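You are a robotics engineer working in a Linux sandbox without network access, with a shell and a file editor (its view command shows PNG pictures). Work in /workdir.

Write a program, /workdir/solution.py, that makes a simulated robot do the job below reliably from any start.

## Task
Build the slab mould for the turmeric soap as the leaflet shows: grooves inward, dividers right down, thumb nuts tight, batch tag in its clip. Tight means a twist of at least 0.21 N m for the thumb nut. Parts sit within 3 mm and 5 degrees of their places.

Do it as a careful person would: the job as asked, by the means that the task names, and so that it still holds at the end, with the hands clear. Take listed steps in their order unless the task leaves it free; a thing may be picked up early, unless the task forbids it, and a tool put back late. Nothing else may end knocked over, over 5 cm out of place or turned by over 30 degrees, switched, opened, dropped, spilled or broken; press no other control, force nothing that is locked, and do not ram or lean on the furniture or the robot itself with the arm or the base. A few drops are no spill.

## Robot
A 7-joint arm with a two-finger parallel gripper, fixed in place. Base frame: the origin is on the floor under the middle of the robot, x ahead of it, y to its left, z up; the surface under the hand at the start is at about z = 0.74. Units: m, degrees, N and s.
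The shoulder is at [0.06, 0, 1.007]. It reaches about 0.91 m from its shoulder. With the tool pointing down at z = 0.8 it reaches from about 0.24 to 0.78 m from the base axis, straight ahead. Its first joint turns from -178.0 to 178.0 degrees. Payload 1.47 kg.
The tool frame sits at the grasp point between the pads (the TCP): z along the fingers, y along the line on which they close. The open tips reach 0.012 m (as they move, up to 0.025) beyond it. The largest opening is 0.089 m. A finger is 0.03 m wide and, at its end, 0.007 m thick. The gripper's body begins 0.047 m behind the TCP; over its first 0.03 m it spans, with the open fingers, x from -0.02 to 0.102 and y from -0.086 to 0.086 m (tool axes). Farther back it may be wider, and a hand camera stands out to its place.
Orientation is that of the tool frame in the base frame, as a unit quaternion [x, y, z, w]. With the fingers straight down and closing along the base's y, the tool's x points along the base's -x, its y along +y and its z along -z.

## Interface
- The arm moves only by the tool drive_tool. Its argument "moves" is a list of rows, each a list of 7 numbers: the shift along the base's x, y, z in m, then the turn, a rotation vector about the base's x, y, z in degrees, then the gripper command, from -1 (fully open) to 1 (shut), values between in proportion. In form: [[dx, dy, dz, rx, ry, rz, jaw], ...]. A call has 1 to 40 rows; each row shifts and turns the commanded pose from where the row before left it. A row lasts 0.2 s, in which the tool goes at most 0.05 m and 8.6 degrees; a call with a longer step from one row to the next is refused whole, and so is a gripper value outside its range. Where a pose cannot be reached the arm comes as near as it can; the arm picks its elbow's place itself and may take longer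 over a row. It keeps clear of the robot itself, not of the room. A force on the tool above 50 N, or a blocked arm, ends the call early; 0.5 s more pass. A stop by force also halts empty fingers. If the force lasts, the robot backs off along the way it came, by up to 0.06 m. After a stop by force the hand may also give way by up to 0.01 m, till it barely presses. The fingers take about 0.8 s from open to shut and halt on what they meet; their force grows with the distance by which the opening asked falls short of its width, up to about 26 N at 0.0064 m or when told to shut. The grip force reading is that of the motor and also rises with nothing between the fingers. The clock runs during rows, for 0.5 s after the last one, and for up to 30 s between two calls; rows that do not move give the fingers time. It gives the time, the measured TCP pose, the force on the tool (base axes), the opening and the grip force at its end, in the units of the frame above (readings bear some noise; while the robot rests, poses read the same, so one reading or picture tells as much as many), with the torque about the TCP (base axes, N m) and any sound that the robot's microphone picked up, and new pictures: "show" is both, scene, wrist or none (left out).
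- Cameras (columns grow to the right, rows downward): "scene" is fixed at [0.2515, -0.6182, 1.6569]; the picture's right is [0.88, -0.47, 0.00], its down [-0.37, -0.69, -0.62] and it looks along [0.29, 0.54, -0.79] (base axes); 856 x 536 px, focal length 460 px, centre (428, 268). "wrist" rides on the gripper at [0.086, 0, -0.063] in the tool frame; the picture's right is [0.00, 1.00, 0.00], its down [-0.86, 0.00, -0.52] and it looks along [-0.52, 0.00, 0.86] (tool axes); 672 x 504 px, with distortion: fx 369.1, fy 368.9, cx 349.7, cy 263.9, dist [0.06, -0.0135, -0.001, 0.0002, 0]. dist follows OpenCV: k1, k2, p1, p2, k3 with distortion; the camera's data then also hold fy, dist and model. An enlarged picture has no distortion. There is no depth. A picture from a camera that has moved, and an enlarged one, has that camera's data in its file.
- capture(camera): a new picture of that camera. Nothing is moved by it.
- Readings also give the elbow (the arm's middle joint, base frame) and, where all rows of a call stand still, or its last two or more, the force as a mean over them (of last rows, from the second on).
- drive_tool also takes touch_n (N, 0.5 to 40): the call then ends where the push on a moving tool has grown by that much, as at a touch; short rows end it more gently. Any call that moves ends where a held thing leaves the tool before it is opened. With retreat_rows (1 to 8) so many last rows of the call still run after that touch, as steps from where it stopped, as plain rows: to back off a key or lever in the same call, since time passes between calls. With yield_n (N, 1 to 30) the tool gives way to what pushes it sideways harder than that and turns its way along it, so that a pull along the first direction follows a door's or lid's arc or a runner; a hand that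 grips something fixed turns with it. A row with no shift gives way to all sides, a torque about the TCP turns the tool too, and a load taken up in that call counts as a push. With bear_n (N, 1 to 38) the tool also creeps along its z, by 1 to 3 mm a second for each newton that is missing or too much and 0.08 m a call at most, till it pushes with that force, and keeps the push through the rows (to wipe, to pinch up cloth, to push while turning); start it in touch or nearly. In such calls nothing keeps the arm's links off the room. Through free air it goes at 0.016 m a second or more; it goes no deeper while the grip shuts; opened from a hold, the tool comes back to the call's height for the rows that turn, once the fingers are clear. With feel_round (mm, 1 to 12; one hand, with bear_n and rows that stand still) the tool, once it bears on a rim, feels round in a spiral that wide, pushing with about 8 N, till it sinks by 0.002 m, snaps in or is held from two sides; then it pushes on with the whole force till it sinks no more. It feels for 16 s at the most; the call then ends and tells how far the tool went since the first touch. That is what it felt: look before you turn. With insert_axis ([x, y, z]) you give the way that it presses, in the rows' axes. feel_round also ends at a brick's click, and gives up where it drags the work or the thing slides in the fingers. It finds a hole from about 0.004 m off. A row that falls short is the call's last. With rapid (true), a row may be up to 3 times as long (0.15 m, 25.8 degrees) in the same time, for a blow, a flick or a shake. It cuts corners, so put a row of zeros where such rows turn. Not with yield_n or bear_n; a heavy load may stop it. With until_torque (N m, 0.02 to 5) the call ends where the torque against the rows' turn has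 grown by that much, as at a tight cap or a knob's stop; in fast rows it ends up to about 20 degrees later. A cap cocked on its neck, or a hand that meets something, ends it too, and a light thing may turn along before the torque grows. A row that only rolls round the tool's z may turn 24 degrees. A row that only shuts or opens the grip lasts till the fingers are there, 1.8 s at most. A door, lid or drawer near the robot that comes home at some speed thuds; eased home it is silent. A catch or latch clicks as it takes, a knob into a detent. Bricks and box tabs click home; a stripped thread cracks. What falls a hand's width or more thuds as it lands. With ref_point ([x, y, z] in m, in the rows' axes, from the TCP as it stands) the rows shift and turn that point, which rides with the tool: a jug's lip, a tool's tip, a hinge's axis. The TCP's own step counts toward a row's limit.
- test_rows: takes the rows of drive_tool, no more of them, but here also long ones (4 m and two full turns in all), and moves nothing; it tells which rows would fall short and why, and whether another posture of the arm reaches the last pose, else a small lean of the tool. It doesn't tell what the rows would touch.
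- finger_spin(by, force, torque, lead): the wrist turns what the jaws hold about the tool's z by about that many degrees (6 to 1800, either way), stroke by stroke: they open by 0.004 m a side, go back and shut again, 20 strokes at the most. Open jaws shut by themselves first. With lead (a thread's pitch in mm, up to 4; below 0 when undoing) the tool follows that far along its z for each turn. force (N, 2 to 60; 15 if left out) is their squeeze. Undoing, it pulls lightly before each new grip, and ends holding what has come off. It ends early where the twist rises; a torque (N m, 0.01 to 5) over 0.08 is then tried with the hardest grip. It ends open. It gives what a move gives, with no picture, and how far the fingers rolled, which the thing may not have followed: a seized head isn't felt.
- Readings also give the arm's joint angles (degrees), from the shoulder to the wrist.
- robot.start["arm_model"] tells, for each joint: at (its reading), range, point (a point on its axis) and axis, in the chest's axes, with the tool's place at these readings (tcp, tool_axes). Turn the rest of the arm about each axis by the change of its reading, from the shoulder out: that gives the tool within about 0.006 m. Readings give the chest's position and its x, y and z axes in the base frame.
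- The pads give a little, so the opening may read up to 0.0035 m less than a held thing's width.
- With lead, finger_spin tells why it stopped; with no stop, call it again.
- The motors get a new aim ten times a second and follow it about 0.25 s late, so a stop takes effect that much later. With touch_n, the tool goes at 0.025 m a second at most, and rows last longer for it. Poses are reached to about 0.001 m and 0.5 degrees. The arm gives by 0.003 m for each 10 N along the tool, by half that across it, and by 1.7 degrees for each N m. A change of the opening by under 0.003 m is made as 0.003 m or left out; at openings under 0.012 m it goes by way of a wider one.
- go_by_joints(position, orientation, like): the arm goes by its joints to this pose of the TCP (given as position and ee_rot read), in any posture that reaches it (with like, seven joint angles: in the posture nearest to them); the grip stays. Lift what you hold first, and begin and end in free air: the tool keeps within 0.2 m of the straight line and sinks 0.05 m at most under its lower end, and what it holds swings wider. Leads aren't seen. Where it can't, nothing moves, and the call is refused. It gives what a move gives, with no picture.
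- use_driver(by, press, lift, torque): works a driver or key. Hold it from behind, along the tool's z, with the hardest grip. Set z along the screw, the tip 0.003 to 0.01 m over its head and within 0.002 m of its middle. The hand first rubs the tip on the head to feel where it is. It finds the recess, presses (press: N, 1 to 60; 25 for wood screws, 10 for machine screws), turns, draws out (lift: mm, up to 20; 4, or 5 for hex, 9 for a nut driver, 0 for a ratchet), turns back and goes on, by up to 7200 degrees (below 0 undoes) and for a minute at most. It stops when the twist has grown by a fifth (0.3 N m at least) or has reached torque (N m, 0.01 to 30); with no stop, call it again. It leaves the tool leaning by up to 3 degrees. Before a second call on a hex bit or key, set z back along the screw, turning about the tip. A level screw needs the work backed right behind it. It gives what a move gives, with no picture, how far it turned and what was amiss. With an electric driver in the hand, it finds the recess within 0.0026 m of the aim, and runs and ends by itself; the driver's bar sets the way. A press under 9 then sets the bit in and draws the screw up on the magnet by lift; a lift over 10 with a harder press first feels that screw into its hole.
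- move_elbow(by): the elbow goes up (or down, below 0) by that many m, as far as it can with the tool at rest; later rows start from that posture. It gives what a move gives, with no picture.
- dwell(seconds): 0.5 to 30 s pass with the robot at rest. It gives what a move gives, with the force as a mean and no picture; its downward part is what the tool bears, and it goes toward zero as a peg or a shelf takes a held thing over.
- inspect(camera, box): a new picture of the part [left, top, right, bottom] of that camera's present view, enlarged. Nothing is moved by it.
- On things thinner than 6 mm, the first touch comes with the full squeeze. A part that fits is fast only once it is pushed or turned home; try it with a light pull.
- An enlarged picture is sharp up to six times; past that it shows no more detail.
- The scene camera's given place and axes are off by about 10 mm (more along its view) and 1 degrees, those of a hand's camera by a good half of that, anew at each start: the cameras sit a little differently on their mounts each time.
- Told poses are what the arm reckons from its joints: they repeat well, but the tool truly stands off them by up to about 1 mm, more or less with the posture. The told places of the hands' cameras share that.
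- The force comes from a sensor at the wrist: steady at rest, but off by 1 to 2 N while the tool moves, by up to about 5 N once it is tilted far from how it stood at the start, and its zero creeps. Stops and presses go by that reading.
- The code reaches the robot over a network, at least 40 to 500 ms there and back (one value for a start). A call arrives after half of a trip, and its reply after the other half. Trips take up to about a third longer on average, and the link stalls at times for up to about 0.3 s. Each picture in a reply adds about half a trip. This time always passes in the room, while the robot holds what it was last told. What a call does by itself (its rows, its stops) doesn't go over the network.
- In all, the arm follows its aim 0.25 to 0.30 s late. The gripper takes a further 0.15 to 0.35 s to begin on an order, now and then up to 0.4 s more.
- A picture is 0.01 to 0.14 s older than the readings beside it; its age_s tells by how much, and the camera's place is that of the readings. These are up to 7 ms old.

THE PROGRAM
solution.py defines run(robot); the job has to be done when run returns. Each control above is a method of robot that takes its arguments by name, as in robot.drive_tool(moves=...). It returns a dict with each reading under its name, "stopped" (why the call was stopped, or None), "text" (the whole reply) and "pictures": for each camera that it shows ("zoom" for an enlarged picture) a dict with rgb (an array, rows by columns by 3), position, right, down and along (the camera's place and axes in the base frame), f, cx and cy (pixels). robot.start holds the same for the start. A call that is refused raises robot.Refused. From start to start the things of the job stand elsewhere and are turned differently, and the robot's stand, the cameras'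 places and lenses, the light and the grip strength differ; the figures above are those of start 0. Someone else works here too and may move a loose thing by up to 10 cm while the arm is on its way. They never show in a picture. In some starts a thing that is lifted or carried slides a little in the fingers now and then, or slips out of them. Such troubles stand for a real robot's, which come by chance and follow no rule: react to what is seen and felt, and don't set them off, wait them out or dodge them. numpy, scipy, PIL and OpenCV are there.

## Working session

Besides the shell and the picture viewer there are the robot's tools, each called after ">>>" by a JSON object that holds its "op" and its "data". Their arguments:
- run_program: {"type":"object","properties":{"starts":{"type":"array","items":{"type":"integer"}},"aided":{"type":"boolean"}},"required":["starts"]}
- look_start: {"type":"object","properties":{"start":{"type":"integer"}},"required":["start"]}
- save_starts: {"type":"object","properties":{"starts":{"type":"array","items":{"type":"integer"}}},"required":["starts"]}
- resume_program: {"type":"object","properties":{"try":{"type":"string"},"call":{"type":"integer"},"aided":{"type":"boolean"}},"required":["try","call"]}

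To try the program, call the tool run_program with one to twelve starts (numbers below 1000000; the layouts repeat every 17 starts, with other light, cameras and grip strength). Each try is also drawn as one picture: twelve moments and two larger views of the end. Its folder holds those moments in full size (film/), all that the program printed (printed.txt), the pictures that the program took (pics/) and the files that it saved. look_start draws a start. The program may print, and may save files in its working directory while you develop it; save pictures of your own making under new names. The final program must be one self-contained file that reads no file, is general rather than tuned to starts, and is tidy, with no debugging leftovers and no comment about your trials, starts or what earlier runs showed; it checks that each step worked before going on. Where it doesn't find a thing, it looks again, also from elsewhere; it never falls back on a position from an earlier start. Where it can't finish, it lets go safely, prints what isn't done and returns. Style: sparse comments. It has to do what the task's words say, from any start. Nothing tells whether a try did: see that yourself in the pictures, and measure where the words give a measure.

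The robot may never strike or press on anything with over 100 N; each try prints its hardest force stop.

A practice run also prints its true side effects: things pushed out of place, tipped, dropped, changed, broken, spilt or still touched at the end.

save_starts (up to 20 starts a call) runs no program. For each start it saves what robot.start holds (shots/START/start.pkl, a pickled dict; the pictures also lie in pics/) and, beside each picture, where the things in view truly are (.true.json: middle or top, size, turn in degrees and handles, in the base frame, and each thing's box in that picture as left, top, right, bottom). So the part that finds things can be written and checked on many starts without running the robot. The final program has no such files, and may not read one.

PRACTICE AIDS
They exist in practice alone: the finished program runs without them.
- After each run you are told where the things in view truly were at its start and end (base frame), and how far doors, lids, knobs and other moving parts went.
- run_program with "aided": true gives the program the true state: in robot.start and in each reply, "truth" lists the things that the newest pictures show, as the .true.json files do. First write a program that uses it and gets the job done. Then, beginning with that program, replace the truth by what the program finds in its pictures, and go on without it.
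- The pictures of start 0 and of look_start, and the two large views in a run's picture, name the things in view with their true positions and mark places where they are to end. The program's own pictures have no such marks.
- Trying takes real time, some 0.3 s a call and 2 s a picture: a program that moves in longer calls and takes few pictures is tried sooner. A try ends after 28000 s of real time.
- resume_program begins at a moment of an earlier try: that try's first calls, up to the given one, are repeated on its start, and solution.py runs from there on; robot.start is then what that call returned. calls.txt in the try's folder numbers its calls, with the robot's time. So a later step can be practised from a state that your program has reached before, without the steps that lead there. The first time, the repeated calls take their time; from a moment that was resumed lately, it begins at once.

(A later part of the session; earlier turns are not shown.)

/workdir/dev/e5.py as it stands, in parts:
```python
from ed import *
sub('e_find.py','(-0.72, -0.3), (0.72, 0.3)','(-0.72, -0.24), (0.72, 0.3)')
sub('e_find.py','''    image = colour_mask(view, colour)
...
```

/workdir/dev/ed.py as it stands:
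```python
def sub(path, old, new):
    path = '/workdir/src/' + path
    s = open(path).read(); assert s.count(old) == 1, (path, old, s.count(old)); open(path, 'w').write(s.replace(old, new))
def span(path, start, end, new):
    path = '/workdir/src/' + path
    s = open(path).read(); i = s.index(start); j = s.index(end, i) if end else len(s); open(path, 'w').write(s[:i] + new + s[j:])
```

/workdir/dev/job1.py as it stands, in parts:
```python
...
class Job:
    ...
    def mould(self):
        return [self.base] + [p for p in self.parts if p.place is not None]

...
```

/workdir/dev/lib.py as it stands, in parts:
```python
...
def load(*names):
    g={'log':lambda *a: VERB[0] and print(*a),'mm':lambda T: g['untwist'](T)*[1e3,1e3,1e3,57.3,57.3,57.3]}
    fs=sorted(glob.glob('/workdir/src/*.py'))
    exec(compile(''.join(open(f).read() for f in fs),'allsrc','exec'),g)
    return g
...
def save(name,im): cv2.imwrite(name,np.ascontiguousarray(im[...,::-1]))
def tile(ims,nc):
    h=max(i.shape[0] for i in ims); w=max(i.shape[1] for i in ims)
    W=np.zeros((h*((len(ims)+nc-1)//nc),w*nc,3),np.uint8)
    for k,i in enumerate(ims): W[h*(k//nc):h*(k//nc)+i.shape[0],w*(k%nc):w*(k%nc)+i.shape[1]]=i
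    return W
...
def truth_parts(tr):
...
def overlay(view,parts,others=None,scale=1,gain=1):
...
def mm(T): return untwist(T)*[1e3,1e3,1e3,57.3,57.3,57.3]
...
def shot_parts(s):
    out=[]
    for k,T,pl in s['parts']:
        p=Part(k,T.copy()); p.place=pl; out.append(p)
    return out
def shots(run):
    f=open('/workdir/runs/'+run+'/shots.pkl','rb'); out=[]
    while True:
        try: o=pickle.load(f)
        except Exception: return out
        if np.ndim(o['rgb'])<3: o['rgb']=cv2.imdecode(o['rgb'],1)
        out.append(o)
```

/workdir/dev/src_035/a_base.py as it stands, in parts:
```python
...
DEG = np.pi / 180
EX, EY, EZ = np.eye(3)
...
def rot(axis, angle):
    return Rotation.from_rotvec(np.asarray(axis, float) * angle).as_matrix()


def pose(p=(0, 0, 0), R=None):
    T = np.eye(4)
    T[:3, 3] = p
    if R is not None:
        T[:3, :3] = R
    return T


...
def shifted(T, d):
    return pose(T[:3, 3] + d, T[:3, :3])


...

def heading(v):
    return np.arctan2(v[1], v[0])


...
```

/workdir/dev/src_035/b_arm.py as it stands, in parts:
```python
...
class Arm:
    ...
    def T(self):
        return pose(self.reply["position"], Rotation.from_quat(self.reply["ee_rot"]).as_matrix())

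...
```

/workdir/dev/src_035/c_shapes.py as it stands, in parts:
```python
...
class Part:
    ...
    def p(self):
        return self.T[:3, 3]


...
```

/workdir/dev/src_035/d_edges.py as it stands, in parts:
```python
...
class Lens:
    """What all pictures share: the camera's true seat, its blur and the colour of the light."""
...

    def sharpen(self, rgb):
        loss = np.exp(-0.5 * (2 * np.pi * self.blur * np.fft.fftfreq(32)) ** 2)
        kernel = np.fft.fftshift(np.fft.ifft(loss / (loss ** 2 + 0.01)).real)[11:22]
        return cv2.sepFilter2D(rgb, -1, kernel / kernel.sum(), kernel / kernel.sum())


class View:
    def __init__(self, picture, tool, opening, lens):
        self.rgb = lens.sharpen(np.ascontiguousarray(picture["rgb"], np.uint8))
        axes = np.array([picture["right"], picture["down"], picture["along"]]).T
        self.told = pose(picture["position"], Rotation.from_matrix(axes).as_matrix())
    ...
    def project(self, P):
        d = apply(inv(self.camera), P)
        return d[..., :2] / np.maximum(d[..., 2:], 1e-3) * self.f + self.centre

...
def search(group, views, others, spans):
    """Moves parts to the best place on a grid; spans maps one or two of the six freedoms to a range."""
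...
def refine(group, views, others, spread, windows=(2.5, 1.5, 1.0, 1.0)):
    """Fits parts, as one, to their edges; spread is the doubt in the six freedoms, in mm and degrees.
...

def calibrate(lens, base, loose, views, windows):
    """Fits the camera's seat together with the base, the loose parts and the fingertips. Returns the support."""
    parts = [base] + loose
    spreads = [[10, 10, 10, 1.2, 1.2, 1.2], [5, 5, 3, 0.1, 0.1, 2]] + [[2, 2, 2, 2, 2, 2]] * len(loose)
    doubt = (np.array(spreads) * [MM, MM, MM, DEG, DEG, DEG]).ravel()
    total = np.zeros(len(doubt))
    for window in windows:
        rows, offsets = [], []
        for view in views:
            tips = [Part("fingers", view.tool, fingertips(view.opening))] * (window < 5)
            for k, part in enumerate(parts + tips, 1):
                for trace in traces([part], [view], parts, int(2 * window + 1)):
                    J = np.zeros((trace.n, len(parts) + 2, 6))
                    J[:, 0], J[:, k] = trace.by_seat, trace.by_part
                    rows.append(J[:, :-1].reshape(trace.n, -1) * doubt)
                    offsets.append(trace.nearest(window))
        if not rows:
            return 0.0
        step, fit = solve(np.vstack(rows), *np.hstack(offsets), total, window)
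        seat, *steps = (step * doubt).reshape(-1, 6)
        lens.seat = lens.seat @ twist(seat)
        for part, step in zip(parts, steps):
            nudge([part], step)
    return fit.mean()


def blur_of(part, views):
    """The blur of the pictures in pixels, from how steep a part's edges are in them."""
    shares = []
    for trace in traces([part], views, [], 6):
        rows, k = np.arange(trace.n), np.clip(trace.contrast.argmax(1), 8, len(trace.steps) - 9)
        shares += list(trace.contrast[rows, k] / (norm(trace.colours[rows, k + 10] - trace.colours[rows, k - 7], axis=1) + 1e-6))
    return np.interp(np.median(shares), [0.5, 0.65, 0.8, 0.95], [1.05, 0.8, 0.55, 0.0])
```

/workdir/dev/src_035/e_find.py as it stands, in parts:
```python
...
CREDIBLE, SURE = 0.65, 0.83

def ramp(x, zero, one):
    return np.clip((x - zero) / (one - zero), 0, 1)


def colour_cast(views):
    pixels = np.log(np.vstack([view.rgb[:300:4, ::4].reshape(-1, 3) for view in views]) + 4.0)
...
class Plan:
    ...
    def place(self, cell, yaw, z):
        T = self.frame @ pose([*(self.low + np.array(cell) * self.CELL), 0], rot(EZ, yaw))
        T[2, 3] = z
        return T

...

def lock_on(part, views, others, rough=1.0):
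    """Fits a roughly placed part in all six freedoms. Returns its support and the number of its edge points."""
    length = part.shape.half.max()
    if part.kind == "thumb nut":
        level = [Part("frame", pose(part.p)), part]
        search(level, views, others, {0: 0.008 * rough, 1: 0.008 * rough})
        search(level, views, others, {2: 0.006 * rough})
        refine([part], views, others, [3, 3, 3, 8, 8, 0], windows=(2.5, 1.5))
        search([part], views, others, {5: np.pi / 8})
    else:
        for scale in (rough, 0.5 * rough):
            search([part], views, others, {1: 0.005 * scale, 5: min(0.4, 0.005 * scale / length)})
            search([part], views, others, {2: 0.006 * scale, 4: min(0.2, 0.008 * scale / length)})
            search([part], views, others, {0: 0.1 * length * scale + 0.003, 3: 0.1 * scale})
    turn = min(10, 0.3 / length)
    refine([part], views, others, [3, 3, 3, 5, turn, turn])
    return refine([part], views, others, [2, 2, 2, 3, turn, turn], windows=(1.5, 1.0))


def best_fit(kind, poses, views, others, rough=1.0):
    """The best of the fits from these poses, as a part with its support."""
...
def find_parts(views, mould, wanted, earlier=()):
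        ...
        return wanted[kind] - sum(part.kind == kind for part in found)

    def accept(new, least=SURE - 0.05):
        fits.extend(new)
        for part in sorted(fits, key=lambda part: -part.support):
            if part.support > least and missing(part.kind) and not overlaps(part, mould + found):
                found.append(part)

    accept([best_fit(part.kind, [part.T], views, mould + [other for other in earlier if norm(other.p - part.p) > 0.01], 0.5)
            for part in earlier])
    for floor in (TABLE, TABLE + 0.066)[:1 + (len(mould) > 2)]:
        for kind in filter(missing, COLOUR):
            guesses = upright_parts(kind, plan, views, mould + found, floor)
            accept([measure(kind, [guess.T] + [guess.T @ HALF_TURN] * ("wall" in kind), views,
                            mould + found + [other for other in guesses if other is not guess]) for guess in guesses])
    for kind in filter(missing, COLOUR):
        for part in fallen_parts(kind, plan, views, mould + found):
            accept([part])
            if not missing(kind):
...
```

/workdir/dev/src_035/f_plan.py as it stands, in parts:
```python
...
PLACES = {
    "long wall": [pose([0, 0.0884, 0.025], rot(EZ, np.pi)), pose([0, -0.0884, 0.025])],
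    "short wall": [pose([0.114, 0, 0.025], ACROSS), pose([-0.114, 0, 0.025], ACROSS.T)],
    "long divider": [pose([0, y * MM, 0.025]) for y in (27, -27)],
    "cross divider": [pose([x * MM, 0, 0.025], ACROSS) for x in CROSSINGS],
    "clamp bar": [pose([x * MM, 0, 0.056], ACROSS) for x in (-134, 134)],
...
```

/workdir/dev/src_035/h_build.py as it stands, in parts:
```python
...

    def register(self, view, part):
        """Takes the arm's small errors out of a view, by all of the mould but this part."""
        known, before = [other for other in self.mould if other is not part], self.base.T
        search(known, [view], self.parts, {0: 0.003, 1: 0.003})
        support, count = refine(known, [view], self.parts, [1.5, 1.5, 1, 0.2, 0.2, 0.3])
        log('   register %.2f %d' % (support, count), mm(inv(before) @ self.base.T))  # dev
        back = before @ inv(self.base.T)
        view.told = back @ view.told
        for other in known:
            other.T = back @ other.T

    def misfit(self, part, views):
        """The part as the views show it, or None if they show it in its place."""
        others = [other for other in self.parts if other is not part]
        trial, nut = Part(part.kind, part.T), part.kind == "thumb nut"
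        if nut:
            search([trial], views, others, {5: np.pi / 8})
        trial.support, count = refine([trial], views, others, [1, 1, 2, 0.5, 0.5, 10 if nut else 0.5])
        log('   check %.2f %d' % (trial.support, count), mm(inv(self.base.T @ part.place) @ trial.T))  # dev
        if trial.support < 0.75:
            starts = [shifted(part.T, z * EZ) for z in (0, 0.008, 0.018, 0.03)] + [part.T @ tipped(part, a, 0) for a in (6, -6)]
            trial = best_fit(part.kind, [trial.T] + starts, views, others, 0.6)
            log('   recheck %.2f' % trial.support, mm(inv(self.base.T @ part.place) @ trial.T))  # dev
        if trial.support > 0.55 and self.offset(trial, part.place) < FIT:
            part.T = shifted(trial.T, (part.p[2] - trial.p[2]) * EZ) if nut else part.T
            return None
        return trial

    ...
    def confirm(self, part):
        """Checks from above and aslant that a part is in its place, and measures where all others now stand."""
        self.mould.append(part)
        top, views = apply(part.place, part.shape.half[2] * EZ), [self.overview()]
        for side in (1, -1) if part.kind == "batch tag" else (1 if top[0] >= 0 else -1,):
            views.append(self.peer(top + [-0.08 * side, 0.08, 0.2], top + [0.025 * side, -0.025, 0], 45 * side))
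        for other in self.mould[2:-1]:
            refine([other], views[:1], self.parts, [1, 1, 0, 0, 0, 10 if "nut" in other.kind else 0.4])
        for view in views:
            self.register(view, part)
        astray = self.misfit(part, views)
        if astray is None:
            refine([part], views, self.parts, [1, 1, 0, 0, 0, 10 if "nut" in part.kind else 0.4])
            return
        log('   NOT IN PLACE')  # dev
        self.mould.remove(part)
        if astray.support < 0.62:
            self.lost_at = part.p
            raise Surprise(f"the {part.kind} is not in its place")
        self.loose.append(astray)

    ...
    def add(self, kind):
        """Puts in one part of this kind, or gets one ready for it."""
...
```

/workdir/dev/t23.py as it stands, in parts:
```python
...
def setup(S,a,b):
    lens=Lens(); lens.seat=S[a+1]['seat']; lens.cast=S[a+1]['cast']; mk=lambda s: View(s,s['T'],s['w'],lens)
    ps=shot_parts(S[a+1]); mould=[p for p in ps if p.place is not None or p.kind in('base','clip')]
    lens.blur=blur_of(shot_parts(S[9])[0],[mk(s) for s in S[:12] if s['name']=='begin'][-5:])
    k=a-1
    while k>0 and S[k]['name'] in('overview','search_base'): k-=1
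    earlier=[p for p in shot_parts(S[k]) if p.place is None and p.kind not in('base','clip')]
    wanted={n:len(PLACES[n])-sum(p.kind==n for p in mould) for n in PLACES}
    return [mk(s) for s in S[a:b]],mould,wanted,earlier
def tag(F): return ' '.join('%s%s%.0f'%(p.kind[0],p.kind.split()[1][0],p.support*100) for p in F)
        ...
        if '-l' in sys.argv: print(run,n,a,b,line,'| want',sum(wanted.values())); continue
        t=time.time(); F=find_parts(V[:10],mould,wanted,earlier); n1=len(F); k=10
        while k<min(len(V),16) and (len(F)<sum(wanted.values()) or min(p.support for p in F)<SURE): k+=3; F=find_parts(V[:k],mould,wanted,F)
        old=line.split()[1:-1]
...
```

```bash
cd /workdir/dev && python - <<'E'
from ed import *
sub('d_edges.py','''    def sharpen(self, rgb):
        loss = np.exp(-0.5 * (2 * np.pi * self.blur * np.fft.fftfreq(32)) ** 2)
        kernel = np.fft.fftshift(np.fft.ifft(loss / (loss ** 2 + 0.01)).real)[11:22]
        return cv2.sepFilter2D(rgb, -1, kernel / kernel.sum(), kernel / kernel.sum())
''','''    def sharpen(self, rgb):
        """Undoes the blur near edges; elsewhere that would only bring out the grain."""
        loss = np.exp(-0.5 * (2 * np.pi * self.blur * np.fft.fftfreq(32)) ** 2)
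        kernel = np.fft.fftshift(np.fft.ifft(loss / (loss ** 2 + 0.01)).real)[6:27]
        raw = rgb / np.float32(255)
        sharp = np.clip(cv2.sepFilter2D(raw ** 2.2, -1, kernel / kernel.sum(), kernel / kernel.sum()), 0, 1) ** (1 / 2.2)
        smooth = cv2.GaussianBlur(raw, (0, 0), 1.0)
        step = norm(cv2.morphologyEx(smooth, cv2.MORPH_GRADIENT, np.ones((5, 5))), axis=2) / (norm(smooth, axis=2) + 0.15)
        return np.rint(255 * (raw + ramp(step, 0.1, 0.3)[..., None] * (sharp - raw))).astype(np.uint8)
''')
sub('d_edges.py','[1.05, 0.8, 0.55, 0.0]','[1.3, 1.0, 0.7, 0.0]')
sub('e_find.py','''def ramp(x, zero, one):
    return np.clip((x - zero) / (one - zero), 0, 1)


''','')
sub('a_base.py','''def heading(v):''','''def ramp(x, zero, one):
    return np.clip((x - zero) / (one - zero), 0, 1)


def heading(v):''')
sub('d_edges.py','''def calibrate(lens''','''def register(view, known, others=()):
    """Takes the arm's small errors out of a view, by parts whose places are known."""
    group = [Part(part.kind, part.T) for part in known]
    search(group, [view], [*group, *others], {0: 0.003, 1: 0.003})
    support, count = refine(group, [view], [*group, *others], [1.5, 1.5, 1, 0.2, 0.2, 0.3])
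    log('   register %.2f %d' % (support, count), mm(inv(known[0].T) @ group[0].T))  # dev
    if support > 0.7 and count > 60:
        view.told = known[0].T @ inv(group[0].T) @ view.told


def calibrate(lens''')
span('h_build.py','    def register(self','    def misfit','')
sub('h_build.py','self.register(view, part)','register(view, self.mould[:-1], self.loose + [part])')
sub('e_find.py','''    accept([best_fit(part.kind, [part.T], views, mould + [other for other in earlier if norm(other.p - part.p) > 0.01], 0.5)
            for part in earlier])
''','''    def refit(part):
        return best_fit(part.kind, [part.T], views, mould + [other for other in earlier if norm(other.p - part.p) > 0.01], 0.5)

    unmoved = [part for part in map(refit, earlier) if part.support > SURE - 0.1]
    for view in views * bool(unmoved):
        register(view, mould + unmoved)
    accept(map(refit, earlier))
''')
E
grep -h "register" ../runs/035*/log.txt | awk '{print $2,$3}' | sort -n | head -5;  grep -h "register" ../runs/035*/log.txt | awk '{print $3,$2}' | sort -n | head -8
sed -i 's/V\[:10\]/V[:n0]/; s/k=10$/k=n0/; s/min(len(V),16)/min(len(V),n0+6)/; s/t=time.time(); F=/n0=sum(s["name"]!="study" for s in S[a:b]); t=time.time(); F=/' t23.py
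python - <<'E'
s=open('t23.py').read()
s=s.replace("    return [mk(s) for s in S[a:b]],mould,wanted,earlier","""    kind=next(n for n in PLACES if wanted[n])
    earlier+=[Part(kind,shifted(mould[0].T@pl,z*EZ)) for pl in PLACES[kind] if not any(p.kind==kind and norm(p.place[:3,3]-pl[:3,3])<.01 for p in mould) for z in (0,.006)]
    return [mk(s) for s in S[a:b]],mould,wanted,earlier""")
open('t23.py','w').write(s)
E
python t23.py 035_start182:2 -v | cut -c1-200
```

```text
0.87 1088
0.87 816
0.88 1091
0.88 1225
0.88 1278
101 0.96
113 0.98
113 0.99
113 0.99
117 0.98
118 0.99
118 0.99
120 0.98
   register 0.86 1423 [-0.05  0.08 -0.08  0.19 -0.05 -0.02]
   register 0.82 1929 [-1.55  0.46 -0.46 -0.01  0.04  0.06]
   register 0.84 986 [-1.36 -1.27 -1.96  0.04 -0.15 -0.12]
   register 0.84 845 [-1.18 -0.89 -1.34  0.11 -0.29  0.04]
   register 0.86 438 [ 1.06 -1.5  -0.7  -0.18  0.12 -0.11]
   register 0.84 679 [ 0.29 -1.3  -0.21 -0.15 -0.07  0.03]
   register 0.74 622 [ 0.19 -1.56 -1.14 -0.   -0.15 -0.05]
   register 0.81 1528 [ 0.06 -0.29  0.09 -0.23  0.08 -0.03]
   register 0.80 1148 [-0.96  2.24  1.1  -0.07  0.15 -0.14]
   register 0.88 903 [-0.06 -0.25  0.99  0.05  0.11  0.05]
   register 0.86 1171 [ 0.05  0.44 -0.27  0.2  -0.06 -0.09]
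   register 0.81 909 [0.4  1.99 1.35 0.14 0.17 0.06]
   register 0.87 1704 [-0.01  0.04  0.01  0.05  0.01 -0.02]
   register 0.83 2165 [-0.    0.01 -0.01  0.05  0.01 -0.02]
   register 0.85 1056 [ 0.05 -0.04  0.21 -0.   -0.06 -0.01]
   register 0.83 1074 [ 0.09  0.   -0.2  -0.01 -0.02 -0.05]
   register 0.88 440 [-0.37 -0.1   0.03 -0.03  0.11  0.02]
   register 0.84 680 [-0.02 -0.26 -0.04 -0.12 -0.05 -0.07]
   register 0.76 675 [-3.1  -0.07 -0.04 -0.01  0.02  0.01]
   register 0.82 1672 [-0.28  1.42  1.32 -0.39  0.13 -0.2 ]
   register 0.80 1465 [-0.07 -0.64  0.98 -0.17  0.18  0.05]
   register 0.89 987 [-0.04  0.05  0.35  0.01  0.05  0.01]
   register 0.89 1264 [ 0.05  0.74  0.26  0.14  0.03 -0.08]
   register 0.81 1029 [-0.23  0.2  -0.05  0.1   0.04 -0.18]
   register 0.78 800 [ 0.59 -0.98 -0.09 -0.23 -0.01 -0.13]
   register 0.88 491 [ 0.71 -2.29  1.11 -0.26 -0.2  -0.1 ]
   register 0.82 452 [ 0.63 -1.34  0.07 -0.08  0.11 -0.07]
   register 0.87 1703 [-0.01 -0.01  0.   -0.02  0.01 -0.01]
   register 0.84 2158 [-0.02  0.09 -0.19  0.11 -0.01 -0.01]
   register 0.85 1062 [-0.   -0.02 -0.23 -0.05  0.05 -0.03]
   register 0.83 1076 [-0.04  0.01 -0.36 -0.08  0.09  0.04]
   register 0.89 439 [ 0.22 -0.01 -0.34  0.06 -0.07 -0.05]
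   register 0.87 679 [-0.    0.03  0.06  0.01 -0.03  0.01]
   register 0.77 675 [ 0.05 -0.06 -0.12 -0.03  0.02 -0.02]
   register 0.84 1634 [-0.13  0.22  1.35 -0.02  0.19 -0.02]
   register 0.82 1473 [-0.06 -0.13  0.06 -0.07  0.    0.  ]
   register 0.89 982 [ 0.    0.23  0.13 -0.03 -0.01 -0.03]
   register 0.90 1266 [ 0.02  0.52  0.2   0.08  0.03 -0.06]
   register 0.82 1034 [ 0.02  0.08  0.03  0.06 -0.01 -0.02]
   register 0.81 798 [ 0.11  0.01  0.05 -0.02 -0.05  0.01]
   register 0.92 488 [-0.02 -0.03 -0.16 -0.05 -0.   -0.01]
   register 0.84 448 [ 0.06 -0.03 -0.22 -0.01  0.01 -0.02]
   register 0.88 346 [-1.12 -0.53 -1.64  0.07 -0.17  0.06]
   register 0.94 276 [-2.04 -1.56 -1.21 -0.03 -0.11  0.1 ]
   register 0.87 304 [-0.39 -0.84 -0.13 -0.25  0.09 -0.04]
035_start182 2 shots 83-122 want 13 was 13 ['cd80', 'cd79', 'cd79', 'ld78', 'tn78', 'cb78', 'cd77', 'tn77', 'cb76', 'tn75', 'tn75', 'bt69', 'ld68'] now 13 13  36s
```

```bash
cd /workdir/dev && R=$(for d in ../runs/02[89]_* ../runs/03[0-5]_*; do [ -f $d/log.txt ] && [ $(grep -c '^survey' $d/log.txt) -gt 1 ] && grep -q '^cal' $d/log.txt && basename $d; done); echo $R; echo $R | tr ' ' '\n' | OMP_NUM_THREADS=1 timeout 3000 xargs -P2 -n1 python t23.py > /tmp/t23.out 2>&1; cut -c1-210 /tmp/t23.out
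```

```text
032_start122 032_start125 032_start127 032_start129 032_start134 032_start135 032_start155 032_start160 033_start171 033_start173 033_start175 033_start176 033_start177 033_start179 034_start180 034_start181 034_start182 034_start185 034_start186 034_start187 034_start189 035_start172 035_start182
Traceback (most recent call last):
  File "/workdir/dev/t23.py", line 27, in <module>
    run,*which=arg.split(':'); S,ss=surveys(run)
                                    ~~~~~~~^^^^^
  File "/workdir/dev/t23.py", line 5, in surveys
    S=shots(run); L=open('/workdir/runs/%s/log.txt'%run).read().split('\n'); out=[]; last=0
  File "/workdir/dev/lib.py", line 56, in shots
    f=open('/workdir/runs/'+run+'/shots.pkl','rb'); out=[]
FileNotFoundError: [Errno 2] No such file or directory: '/workdir/runs/032_start122/shots.pkl'
Traceback (most recent call last):
  File "/workdir/dev/t23.py", line 27, in <module>
    run,*which=arg.split(':'); S,ss=surveys(run)
                                    ~~~~~~~^^^^^
  File "/workdir/dev/t23.py", line 5, in surveys
    S=shots(run); L=open('/workdir/runs/%s/log.txt'%run).read().split('\n'); out=[]; last=0
  File "/workdir/dev/lib.py", line 56, in shots
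    f=open('/workdir/runs/'+run+'/shots.pkl','rb'); out=[]
FileNotFoundError: [Errno 2] No such file or directory: '/workdir/runs/032_start125/shots.pkl'
Traceback (most recent call last):
  File "/workdir/dev/t23.py", line 27, in <module>
    run,*which=arg.split(':'); S,ss=surveys(run)
                                    ~~~~~~~^^^^^
  File "/workdir/dev/t23.py", line 5, in surveys
    S=shots(run); L=open('/workdir/runs/%s/log.txt'%run).read().split('\n'); out=[]; last=0
  File "/workdir/dev/lib.py", line 56, in shots
    f=open('/workdir/runs/'+run+'/shots.pkl','rb'); out=[]
FileNotFoundError: [Errno 2] No such file or directory: '/workdir/runs/032_start127/shots.pkl'
Traceback (most recent call last):
  File "/workdir/dev/t23.py", line 27, in <module>
    run,*which=arg.split(':'); S,ss=surveys(run)
                                    ~~~~~~~^^^^^
  File "/workdir/dev/t23.py", line 5, in surveys
    S=shots(run); L=open('/workdir/runs/%s/log.txt'%run).read().split('\n'); out=[]; last=0
  File "/workdir/dev/lib.py", line 56, in shots
    f=open('/workdir/runs/'+run+'/shots.pkl','rb'); out=[]
FileNotFoundError: [Errno 2] No such file or directory: '/workdir/runs/032_start129/shots.pkl'
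Traceback (most recent call last):
  File "/workdir/dev/t23.py", line 27, in <module>
    run,*which=arg.split(':'); S,ss=surveys(run)
                                    ~~~~~~~^^^^^
  File "/workdir/dev/t23.py", line 5, in surveys
    S=shots(run); L=open('/workdir/runs/%s/log.txt'%run).read().split('\n'); out=[]; last=0
  File "/workdir/dev/lib.py", line 56, in shots
    f=open('/workdir/runs/'+run+'/shots.pkl','rb'); out=[]
FileNotFoundError: [Errno 2] No such file or directory: '/workdir/runs/032_start135/shots.pkl'
032_start155 1 shots 26-36 want 16 was 16 [] now 16 16  20s
032_start134 1 shots 26-36 want 16 was 14 [] now 16 16 cb73 32s
032_start134 2 shots 58-68 want 14 was 14 [] now 14 14  16s
032_start155 2 shots 52-65 want 15 was 15 ['sw79'] now 15 15  36s
032_start134 3 shots 85-95 want 12 was 11 ['cb72'] now 12 12 cb73 cb72 32s
032_start155 3 shots 97-107 want 12 was 10 [] now 12 12  27s
032_start134 4 shots 128-138 want 11 was 11 [] now 11 11  10s
032_start155 4 shots 147-157 want 11 was 11 [] now 11 11 tn83 10s
032_start134 5 shots 152-162 want 9 was 9 [] now 9 9  13s
032_start155 5 shots 165-175 want 10 was 10 ['tn81'] now 10 10  12s
032_start134 6 shots 173-183 want 8 was 8 [] now 8 8  5s
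032_start155 6 shots 190-200 want 8 was 8 [] now 8 8  5s
032_start134 7 shots 186-196 want 8 was 8 [] now 8 8  12s
032_start155 7 shots 205-215 want 8 was 8 [] now 8 8  13s
032_start155 8 shots 241-251 want 6 was 6 [] now 6 6  6s
032_start134 8 shots 199-209 want 8 was 8 [] now 8 8  13s
032_start134 9 shots 212-222 want 8 was 8 [] now 8 8  12s
032_start155 9 shots 290-321 want 2 was 1 [] now 1 1  26s
032_start134 10 shots 225-235 want 8 was 8 [] now 8 8  12s
032_start155 10 shots 321-349 want 2 was 1 [] now 1 1  12s
032_start134 11 shots 238-248 want 8 was 8 [] now 8 8  12s
Traceback (most recent call last):
  File "/workdir/dev/t23.py", line 27, in <module>
    run,*which=arg.split(':'); S,ss=surveys(run)
                                    ~~~~~~~^^^^^
  File "/workdir/dev/t23.py", line 5, in surveys
    S=shots(run); L=open('/workdir/runs/%s/log.txt'%run).read().split('\n'); out=[]; last=0
  File "/workdir/dev/lib.py", line 56, in shots
    f=open('/workdir/runs/'+run+'/shots.pkl','rb'); out=[]
FileNotFoundError: [Errno 2] No such file or directory: '/workdir/runs/032_start160/shots.pkl'
033_start173 1 shots 74-84 want 11 was 11 [] now 11 11  10s
033_start171 1 shots 69-79 want 9 was 9 [] now 9 9  14s
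033_start173 2 shots 136-146 want 5 was 5 [] now 5 5  7s
033_start171 2 shots 112-122 want 5 was 5 [] now 5 5  8s
033_start175 1 shots 111-121 want 3 was 3 [] now 3 3  5s
033_start176 1 shots 97-107 want 4 was 4 [] now 4 4  7s
033_start177 1 shots 113-123 want 1 was 1 [] now 1 1  11s
033_start179 1 shots 97-107 want 5 was 5 [] now 5 5 tn81 11s
033_start177 2 shots 127-137 want 1 was 1 [] now 1 1  11s
034_start181 1 shots 28-38 want 16 was 16 [] now 16 16  11s
034_start180 1 shots 69-79 want 9 was 9 [] now 9 9  16s
034_start181 2 shots 42-52 want 16 was 16 [] now 16 16  11s
034_start181 3 shots 56-66 want 16 was 16 [] now 16 16  11s
034_start181 4 shots 70-80 want 16 was 16 [] now 16 16  11s
034_start182 1 shots 82-98 want 12 was 11 ['cb80', 'tn80', 'ld76'] now 12 12 tn82 41s
034_start185 1 shots 121-131 want 2 was 2 [] now 2 2  10s
034_start186 1 shots 107-120 want 5 was 5 [] now 5 5  7s
034_start185 2 shots 138-148 want 2 was 2 [] now 2 2  9s
034_start187 1 shots 91-101 want 5 was 5 [] now 5 5  8s
034_start185 3 shots 156-166 want 2 was 2 [] now 2 2  10s
034_start189 1 shots 32-42 want 15 was 15 [] now 15 15 tn80 12s
035_start172 1 shots 104-116 want 4 was 4 [] now 4 4  7s
034_start189 2 shots 75-85 want 10 was 10 [] now 10 10 tn80 6s
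035_start172 2 shots 134-146 want 3 was 3 [] now 3 3  13s
035_start182 1 shots 34-46 want 16 was 16 ['tn81', 'tn81', 'ld80', 'bt80', 'ld79', 'tn78', 'cb79', 'cb79', 'tn77'] now 16 16 cb80 ld81 31s
035_start182 2 shots 83-122 want 13 was 13 ['cd80', 'cd79', 'cd79', 'ld78', 'tn78', 'cb78', 'cd77', 'tn77', 'cb76', 'tn75', 'tn75', 'bt69', 'ld68'] now 13 13  32s
035_start182 3 shots 138-174 want 13 was 13 ['ld81', 'cd79', 'cb79', 'tn79', 'cd79', 'cd78', 'cd78', 'cb78', 'tn78', 'tn77', 'tn75', 'ld72', 'bt70'] now 13 13 cb81 44s
```

```bash
cd /workdir/dev && cat > t39.py <<'E'
"""supports of the routine checks with the present sharpening"""
from t23 import *
for run in sys.argv[1:]:
    S=shots(run); k=next((i for i,s in enumerate(S) if len(s['parts'])>5),None)
    lens=Lens(); lens.seat=S[k]['seat']; lens.cast=S[k]['cast']
    lens.blur=blur_of(shot_parts(S[k])[0],[View(s,s['T'],s['w'],lens) for s in S[:12] if s['name']=='begin'][-5:])
    mk=lambda s: View(s,s['T'],s['w'],lens); res={}
    sh=lambda kind: kind[0]+kind.split()[1][0]
    for i,s in enumerate(S[k:-1],k):
        ps=shot_parts(s); mould=[p for p in ps if p.place is not None or p.kind in('base','clip')]
        held=[Part(s['held'][0],s['T']@inv(s['held'][1]))] if s['held'] else []
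        if s['name'] in('overview','hover'):
            v=[mk(s)]; search(mould,v,ps+held,{0:.004,1:.004}); res.setdefault(s['name'][0],[]).append(refine(mould,v,ps+held,[2,2,.5,.03,.03,.5])[0])
        if s['name']=='locate' and S[i+1]['held']:
            p=min((p for p in ps if p.kind==S[i+1]['held'][0]),key=lambda p:norm(p.p-(S[i+1]['T']@inv(S[i+1]['held'][1]))[:3,3]))
            v=[mk(s)]; search([p],v,ps,{0:.004,1:.004}); res.setdefault('L'+sh(p.kind),[]).append(refine([p],v,ps,[3,3,.3,.05,.05,2])[0])
        if s['name']=='confirm' and S[i-1]['name']=='overview':
            v=[mk(S[i-1]),mk(s)]; p=mould[-1]
            for x in v: register(x,mould[:-1],[p])
            if 'nut' in p.kind: search([p],v,ps,{5:np.pi/8})
            res.setdefault('C'+sh(p.kind),[]).append(refine([p],v,ps,[1,1,2,.5,.5,10 if 'nut' in p.kind else .5])[0])
    print(run[4:],'%.2f'%lens.blur,' '.join('%s%.0f'%(n,100*min(x)) for n,x in sorted(res.items())),flush=True)
E
ls ../runs/03[2-5]*/shots.pkl | cut -d/ -f3 | sort -t_ -k2 -u | OMP_NUM_THREADS=1 timeout 570 xargs -P2 -n1 python t39.py
```

```text
start134 0.60 Ccd95 Cld91 Clw94 Csw96 Lcd90 Lld90 Llw94 Lsw86 h80 o88
start155 0.21 Ccb96 Ccd96 Cld90 Clw84 Csw98 Ctn53 Lcb85 Lcd89 Lld88 Llw88 Lsw83 Ltn88 h77 o83
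start170 1.22 Cbt92 Ccb95 Ccd91 Cld89 Clw92 Csw94 Ctn77 Lbt89 Lcb78 Lcd95 Lld92 Llw80 Lsw87 Ltn91 h86 o88
start171 0.80 Cbt94 Ccb96 Ccd94 Cld94 Clw93 Csw97 Ctn88 Lbt92 Lcb90 Lcd92 Lld94 Llw94 Lsw86 Ltn93 h89 o88
start172 0.66 Cbt46 Ccb95 Ccd95 Cld94 Clw94 Csw98 Ctn79 Lbt91 Lcb91 Lcd88 Lld86 Llw89 Lsw89 Ltn88 h84 o85
start173 1.14 Cbt90 Ccb94 Ccd90 Cld91 Clw95 Csw93 Ctn75 Lbt85 Lcb82 Lcd89 Lld84 Llw94 Lsw85 Ltn92 h79 o85
start174 0.72 Cbt61 Ccb97 Ccd95 Cld91 Clw94 Csw97 Ctn91 Lbt86 Lcb90 Lcd91 Lld84 Llw95 Lsw90 Ltn93 h91 o90
start175 0.88 Cbt94 Ccb94 Ccd95 Cld92 Clw92 Csw96 Ctn79 Lbt91 Lcb89 Lcd89 Lld94 Llw95 Lsw81 Ltn92 h82 o88
start176 0.63 Cbt87 Ccb97 Ccd93 Cld92 Clw94 Csw98 Ctn84 Lbt86 Lcb91 Lcd91 Lld89 Llw95 Lsw87 Ltn93 h88 o89
start177 0.00 Cbt92 Ccb96 Ccd96 Cld91 Clw95 Csw97 Ctn73 Lbt90 Lcb87 Lcd94 Lld93 Llw96 Lsw88 Ltn93 h90 o87
start178 0.89 Cbt55 Ccb96 Ccd96 Cld93 Clw91 Csw96 Ctn86 Lbt84 Lcb91 Lcd86 Lld90 Llw87 Lsw90 Ltn94 h90 o87
start179 0.00 Cbt93 Ccb95 Ccd95 Cld93 Clw92 Csw97 Ctn68 Lbt90 Lcb86 Lcd93 Lld94 Llw95 Lsw90 Ltn92 h72 o89
start180 0.00 Cbt96 Ccb96 Ccd97 Cld90 Clw93 Csw96 Ctn90 Lbt93 Lcb86 Lcd94 Lld94 Llw93 Lsw89 Ltn93 h90 o90
start182 1.23 Cld89 Clw84 Csw92 Lld44 Llw81 Lsw82 h40 o34
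start181 0.00 Cbt60 Ccb97 Ccd96 Cld95 Clw92 Csw97 Ctn90 Lbt89 Lcb85 Lcd93 Lld83 Llw95 Lsw89 Ltn94 h91 o88
start183 0.77 Ccb96 Ccd94 Cld94 Clw94 Csw97 Lcb90 Lcd94 Lld93 Llw95 Lsw88 h87 o91
start184 0.00 Cbt92 Ccb97 Ccd96 Cld92 Clw95 Csw96 Ctn74 Lbt90 Lcb87 Lcd92 Lld86 Llw86 Lsw89 Ltn93 h90 o88
start185 0.85 Cbt67 Ccb96 Ccd94 Cld90 Clw96 Csw97 Ctn82 Lbt85 Lcb91 Lcd87 Lld86 Llw93 Lsw88 Ltn80 h89 o88
start186 0.72 Cbt38 Ccb96 Ccd94 Cld92 Clw92 Csw97 Ctn79 Lbt88 Lcb91 Lcd90 Lld89 Llw93 Lsw86 Ltn92 h87 o86
start187 0.64 Cbt92 Ccb95 Ccd95 Cld91 Clw93 Csw97 Ctn84 Lbt88 Lcb87 Lcd91 Lld91 Llw88 Lsw87 Ltn94 h89 o88
start189 0.28 Cbt90 Ccb97 Ccd93 Cld91 Clw95 Csw95 Ctn85 Lbt90 Lcb89 Lcd85 Lld88 Llw88 Lsw91 Ltn86 h89 o76
start194 0.75 Cbt50 Ccb97 Ccd95 Cld92 Clw94 Csw97 Ctn86 Lbt76 Lcb90 Lcd92 Lld95 Llw96 Lsw87 Ltn93 h88 o88
```

```bash
cd /workdir/dev && cat > t40.py <<'E'
from t23 import *
ims=[]
for run in sys.argv[1:]:
    S=shots(run); k=next((i for i,s in enumerate(S) if len(s['parts'])>5),None)
    lens=Lens(); lens.seat=S[k]['seat']; lens.cast=S[k]['cast']
    lens.blur=blur_of(shot_parts(S[k])[0],[View(s,s['T'],s['w'],lens) for s in S[:12] if s['name']=='begin'][-5:])
    mk=lambda s: View(s,s['T'],s['w'],lens)
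    for i,s in enumerate(S[k:-1],k):
        ps=shot_parts(s); mould=[p for p in ps if p.place is not None or p.kind in('base','clip')]; p=mould[-1]
        if s['name']=='confirm' and S[i-1]['name']=='overview' and 'nut' in p.kind:
            v=[mk(S[i-1]),mk(s)]; T0=p.T
            for x in v: register(x,mould[:-1],[p])
            search([p],v,ps,{5:np.pi/8}); a=refine([p],v,ps,[1,1,2,.5,.5,10]); d=mm(inv(T0)@p.T)
            q=best_fit(p.kind,[T0],v,mould[:-1],.6)
            print(run,i,'%.2f %d'%a,d,'| %.2f'%q.support,mm(inv(T0)@q.T))
            if a[0]<.8:
                for x in v:
                    u=x.project(p.p).astype(int); im=overlay(x,[p],ps,4,1.8); ims.append(im[max(0,u[1]*4-160):u[1]*4+160,max(0,u[0]*4-160):u[0]*4+160])
save('/tmp/m.png',tile(ims[:12],4))
E
python t40.py 033_start179 033_start177 034_start184 033_start173 033_start170 035_start183
```

```text
033_start179 111 0.73 167 [ 0.09 -0.13 -0.64  0.01  0.02 -2.72] | 0.66 [ 0.13 -0.28 -0.56 -0.05  0.01 -8.01]
033_start179 116 0.90 157 [  1.2   -0.4   -0.37   0.06  -0.   -17.27] | 0.79 [  1.44  -0.57   0.    -0.05   0.   -16.33]
033_start179 121 0.88 161 [  1.03  -0.25   0.08   0.03   0.27 -22.69] | 0.62 [ 0.86 -0.56  0.41 -0.03 -0.02 -0.26]
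033_start179 126 0.68 167 [ 0.14 -0.67  0.09  0.04 -0.01 -0.1 ] | 0.75 [  0.16  -0.22   0.02  -0.06  -0.01 -17.22]
033_start177 94 0.92 166 [ 0.1  -0.   -0.19 -0.05  0.   16.11] | 0.83 [ 0.1  -0.03 -0.18  0.05 -0.07 16.28]
033_start177 100 0.91 169 [ -0.28  -0.08  -0.36  -0.08  -0.06 -20.93] | 0.84 [ -0.12  -0.07  -0.24   0.08  -0.04 -21.15]
033_start177 105 0.73 173 [-0.   -0.02  0.28 -0.03  0.1  -6.11] | 0.63 [-0.3  -0.26  0.3   0.07 -0.06  3.31]
033_start177 110 0.91 169 [ 0.22 -0.2  -0.2   0.08  0.34 19.5 ] | 0.84 [ 0.23 -0.39 -0.49  0.08 -0.   19.52]
034_start184 94 0.91 168 [ -0.24   0.16  -0.53  -0.14  -0.08 -16.28] | 0.83 [ -0.3    0.05  -0.64   0.12  -0.05 -16.14]
034_start184 99 0.89 159 [  0.3   -0.1    0.1   -0.05   0.35 -13.72] | 0.82 [  0.08  -0.1    0.21   0.13   0.03 -13.49]
034_start184 104 0.74 166 [-0.21 -0.48 -0.18  0.1   0.03 -9.87] | 0.85 [-0.35 -0.36 -0.22  0.07 -0.1  20.23]
034_start184 109 0.91 153 [  0.07   0.32  -0.23   0.03   0.05 -17.61] | 0.80 [  0.08   0.35  -0.19   0.12   0.03 -17.7 ]
033_start173 150 0.75 165 [ 0.39  0.03  0.67 -0.03 -0.02  3.67] | 0.71 [ 1.45 -0.52  0.42  0.07  0.02  8.14]
033_start173 155 0.88 141 [ -0.    -0.46   0.16   0.01  -0.03 -13.5 ] | 0.76 [ -0.01  -0.4   -0.02   0.06   0.03 -12.66]
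033_start173 160 0.87 146 [ 0.07 -0.55 -0.12  0.05 -0.06 12.94] | 0.76 [-0.27 -0.54  0.1   0.01 -0.07 13.28]
033_start173 165 0.83 167 [-0.01 -0.46  0.12  0.03 -0.08 -9.02] | 0.73 [-0.22  0.59 -0.52  0.03  0.06 -2.96]
033_start170 94 0.86 167 [  0.11   0.1   -0.29   0.11   0.11 -12.81] | 0.78 [  0.06   0.37  -0.39   0.08   0.1  -12.85]
033_start170 99 0.87 152 [  0.21   0.21  -0.22   0.06  -0.07 -13.78] | 0.77 [  0.28   0.3   -0.28  -0.02   0.1  -13.78]
033_start170 104 0.88 154 [-0.02  0.18  0.03  0.32  0.06 11.34] | 0.79 [-0.09  0.45  0.06 -0.09 -0.   10.98]
033_start170 109 0.77 166 [-0.02 -0.19 -0.15  0.03  0.05  5.34] | 0.71 [-1.35  0.5   0.81 -0.06 -0.07  4.68]
035_start183 96 0.92 168 [-0.31  0.24 -0.36 -0.11  0.01 20.33] | 0.70 [-0.07 -0.94 -0.07 -0.02 -0.06  6.06]
035_start183 101 0.82 146 [-0.09 -0.23  0.47 -0.    0.01 -4.84] | 0.67 [-0.39 -0.21  0.53  0.09 -0.02 -0.63]
035_start183 106 0.91 168 [-0.18 -0.23 -0.05  0.21  0.2  14.4 ] | 0.84 [-0.32 -0.3  -0.25  0.02 -0.08 14.06]
035_start183 111 0.82 140 [ -0.06  -0.05   0.41   0.02   0.04 -11.49] | 0.76 [ 0.19 -0.07  0.15  0.07 -0.04 23.48]
```

View /tmp/m.png

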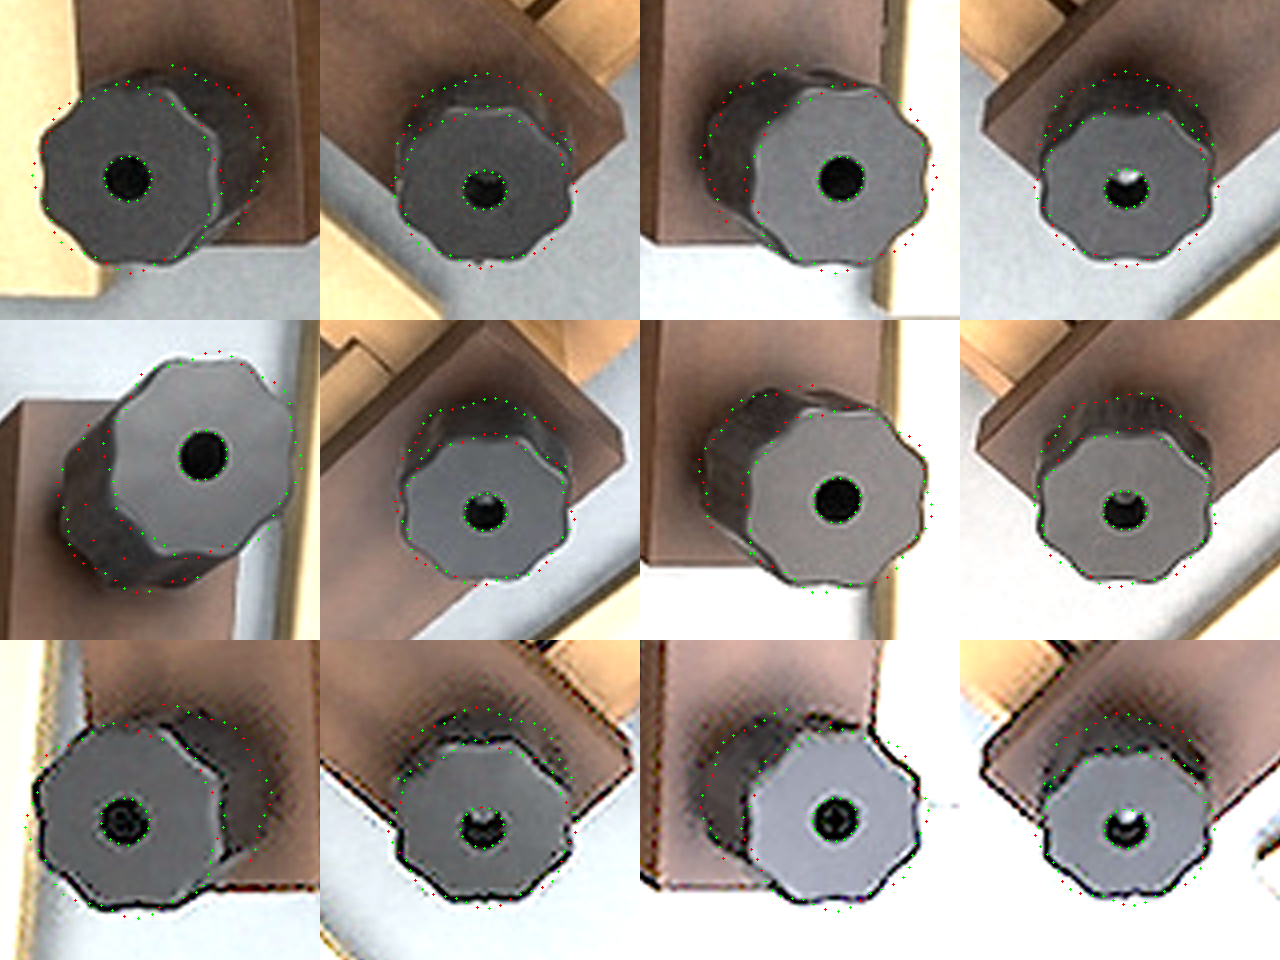

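```bash
cd /workdir/dev && python - <<'E'
from ed import *
sub('e_find.py','''def lock_on(''','''def match_lobes(nut, views, others):
    """Turns a nut about its axis until its lobes are where the views show them."""
    trials = [Part(nut.kind, nut.T @ pose(R=rot(EZ, turn * DEG))) for turn in (0, 15, -15)]
    nut.T = max(trials, key=lambda trial: refine([trial], views, others, [1, 1, 1, 0, 0, 8], windows=(1.5, 1.0))).T


def lock_on(''')
sub('e_find.py','search([part], views, others, {5: np.pi / 8})','match_lobes(part, views, others)')
sub('h_build.py','search([trial], views, others, {5: np.pi / 8})','match_lobes(trial, views, others)')
E
sed -i 's/search(\[p\],v,ps,{5:np.pi\/8})/match_lobes(p,v,[o for o in ps if o is not p])/' t40.py t39.py; sed -i 's/a\[0\]<.8:/a[0]<.88:/' t40.py
grep -n "lock_on(\|best_fit(" ../src/*.py | cut -c1-170
python t40.py 033_start179 033_start177 034_start184 033_start173 033_start170 035_start183
```

```text
../src/e_find.py:139:def lock_on(part, views, others, rough=1.0):
../src/e_find.py:158:def best_fit(kind, poses, views, others, rough=1.0):
../src/e_find.py:164:        part.support, count = lock_on(part, views, others, rough)
../src/e_find.py:177:    part = best_fit(kind, poses, views, others)
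../src/e_find.py:186:    return best_fit(kind, [part.T] + starts, views, others, 0.7)
../src/e_find.py:300:        return best_fit(part.kind, [part.T], views, mould + [other for other in earlier if norm(other.p - part.p) > 0.01], 0.5)
../src/e_find.py:318:    accept([best_fit(part.kind, [part.T], views, mould + found) for part in earlier
../src/h_build.py:509:            trial = best_fit(part.kind, [trial.T] + starts, views, others, 0.6)
033_start179 111 0.91 169 [ 0.58 -0.16 -0.59 -0.12 -0.03 21.47] | 0.83 [ 0.66 -0.28 -0.46 -0.04  0.03 21.83]
033_start179 116 0.90 157 [  1.2   -0.37  -0.44   0.03  -0.02 -17.69] | 0.80 [  1.23  -0.36  -0.43  -0.05   0.   -17.84]
033_start179 121 0.89 160 [ 1.05 -0.25  0.07  0.14  0.22 22.  ] | 0.82 [ 0.89 -0.22  0.06 -0.03 -0.01 22.57]
033_start179 126 0.91 168 [ 0.34 -0.86 -0.23  0.34  0.26 21.33] | 0.83 [ 0.15 -0.68 -0.13 -0.06  0.01 20.96]
033_start177 94 0.92 166 [ 0.1   0.   -0.2  -0.05 -0.   16.23] | 0.83 [ 0.1  -0.03 -0.18  0.05 -0.07 16.28]
033_start177 100 0.91 169 [ -0.34  -0.06  -0.45  -0.1   -0.05 -21.03] | 0.84 [ -0.12  -0.07  -0.23   0.08  -0.04 -21.17]
033_start177 105 0.90 169 [  0.13  -0.19  -0.05   0.11   0.24 -22.42] | 0.84 [-0.01 -0.07 -0.01  0.06 -0.07 22.39]
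033_start177 110 0.91 169 [ 0.33 -0.27 -0.39  0.03  0.37 19.8 ] | 0.84 [ 0.25 -0.4  -0.52  0.08 -0.   19.54]
034_start184 94 0.92 168 [ -0.28   0.16  -0.6   -0.15  -0.07 -16.36] | 0.83 [ -0.28   0.04  -0.61   0.12  -0.05 -16.03]
034_start184 99 0.90 159 [  0.32  -0.09   0.08  -0.03   0.34 -13.69] | 0.82 [  0.08  -0.1    0.21   0.13   0.03 -13.49]
034_start184 104 0.92 168 [-0.18 -0.38 -0.16  0.24  0.22 20.73] | 0.84 [-0.35 -0.38 -0.23  0.07 -0.1  20.25]
034_start184 109 0.91 153 [  0.07   0.32  -0.23   0.02   0.03 -17.84] | 0.80 [  0.35   0.16   0.14   0.12   0.03 -17.94]
033_start173 150 0.90 167 [  0.05   0.1   -0.25  -0.1    0.07 -20.94] | 0.74 [ 1.1   0.2   0.11  0.07  0.02 13.84]
033_start173 155 0.88 141 [  0.01  -0.47   0.19   0.05   0.01 -13.47] | 0.77 [ -0.25  -0.42   0.22   0.06   0.03 -14.18]
033_start173 160 0.86 147 [ 0.06 -0.56 -0.1   0.04 -0.05 13.08] | 0.76 [ 0.14 -0.53 -0.1   0.01 -0.07 12.98]
033_start173 165 0.89 170 [-0.13 -0.28  0.12  0.19  0.38 22.63] | 0.83 [-0.25 -0.38  0.    0.04  0.05 22.23]
033_start170 94 0.86 167 [  0.14   0.13  -0.36   0.11   0.1  -12.98] | 0.78 [  0.06   0.36  -0.39   0.08   0.1  -12.85]
033_start170 99 0.88 152 [  0.22   0.22  -0.25   0.05  -0.08 -14.01] | 0.77 [  0.28   0.29  -0.28  -0.02   0.1  -13.77]
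033_start170 104 0.88 154 [-0.04  0.2   0.07  0.31  0.07 11.31] | 0.79 [-0.09  0.45  0.06 -0.09 -0.   10.96]
033_start170 109 0.89 168 [  0.25  -0.22  -0.72  -0.06   0.42 -19.63] | 0.84 [ -0.13  -0.19  -0.43  -0.04  -0.08 -20.41]
035_start183 96 0.92 168 [-0.34  0.29 -0.44 -0.1   0.01 20.52] | 0.83 [-0.34  0.24 -0.42 -0.03 -0.06 20.54]
035_start183 101 0.91 146 [-0.08 -0.22  0.35  0.18  0.09 21.23] | 0.79 [-0.33 -0.21  0.38  0.08 -0.03 21.23]
035_start183 106 0.91 167 [-0.17 -0.3  -0.16  0.19  0.22 14.62] | 0.84 [-0.32 -0.29 -0.24  0.02 -0.08 14.05]
035_start183 111 0.92 137 [ -0.23  -0.09  -0.23  -0.04   0.02 -19.71] | 0.78 [ -0.25  -0.11  -0.26   0.09  -0.01 -19.71]
```

```bash
cd /workdir && grep -h "^SURPRISE" runs/*/log.txt | sort | uniq -c | sort -rn; grep -l "has moved" runs/*/log.txt; df -h /workdir | tail -1
```

```text
     69 SURPRISE the part slipped out
     22 SURPRISE there is no way to take the short wall
     19 SURPRISE the fingers met something
      8 SURPRISE there is no way to take the cross divider
      8 SURPRISE the fingers missed the thumb nut
      7 SURPRISE there is no way to take the long wall
      7 SURPRISE no long wall is in sight
      6 SURPRISE the thumb nut is not where it was thought to be
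      6 SURPRISE the fingers missed the short wall
      6 SURPRISE no cross divider is in sight
      6 SURPRISE no clamp bar is in sight
      4 SURPRISE the long wall is not where it was thought to be
      4 SURPRISE no thumb nut is in sight
      3 SURPRISE there is no way to take the thumb nut
      3 SURPRISE the fingers missed the long wall
      3 SURPRISE the fingers missed the cross divider
      3 SURPRISE the cross divider does not go in
      2 SURPRISE the thumb nut has moved
      2 SURPRISE the short wall is not where it was thought to be
      2 SURPRISE the nut did not come tight
      2 SURPRISE the long divider is not where it was thought to be
      2 SURPRISE the fingers missed the batch tag
      1 SURPRISE the long wall has moved
      1 SURPRISE the long divider does not go in
      1 SURPRISE the clamp bar is not where it was thought to be
      1 SURPRISE the batch tag is not where it was thought to be
      1 SURPRISE the batch tag has moved
      1 SURPRISE no batch tag is in sight
runs/018_start104/log.txt
runs/018_start111/log.txt
runs/029_start134/log.txt
runs/032_start125/log.txt
/dev/vda        252G  3.6G   78G   5% /
```

```bash
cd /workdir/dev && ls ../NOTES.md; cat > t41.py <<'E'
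from lib import *
for d in sorted(glob.glob('/workdir/runs/03[3-5]_*/shots.pkl')):
    f=open(d,'rb'); S=[]
    while True:
        try: o=pickle.load(f); o['rgb']=o['side']=None; S.append(o)
        except Exception: break
    seen=[]; touched=set(); out=[]
    for i,s in enumerate(S):
        if s['name']=='locate': 
            mould=[p for p in s['parts'] if p[2] is not None]
            touched.add(next(n for n in PLACES if len(PLACES[n])>sum(p[0]==n for p in mould)))
        for p in truth_parts(s['truth'] or []):
            if p.kind in touched: continue
            if not any(q.kind==p.kind and norm(q.p-p.p)<.006 for q in seen):
                seen.append(p)
                if sum(q.kind==p.kind for q in seen)>len(PLACES.get(p.kind,[0])): out.append((i,p.kind,np.round(p.p*1e3)))
    print(d.split('/')[-2],out)
E
python t41.py
```

```text
../NOTES.md
033_start170 []
033_start171 []
033_start172 []
033_start173 []
033_start174 []
033_start175 []
033_start176 []
033_start177 []
033_start178 []
033_start179 []
034_start180 []
034_start181 []
034_start182 [(75, 'clamp bar', array([535., 304., 754.]))]
034_start183 []
034_start184 []
034_start185 []
034_start186 []
034_start187 []
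034_start189 []
034_start194 []
035_start172 []
035_start173 []
035_start174 []
035_start175 []
035_start179 []
035_start181 []
035_start182 []
035_start183 []
035_start185 []
035_start189 []
```

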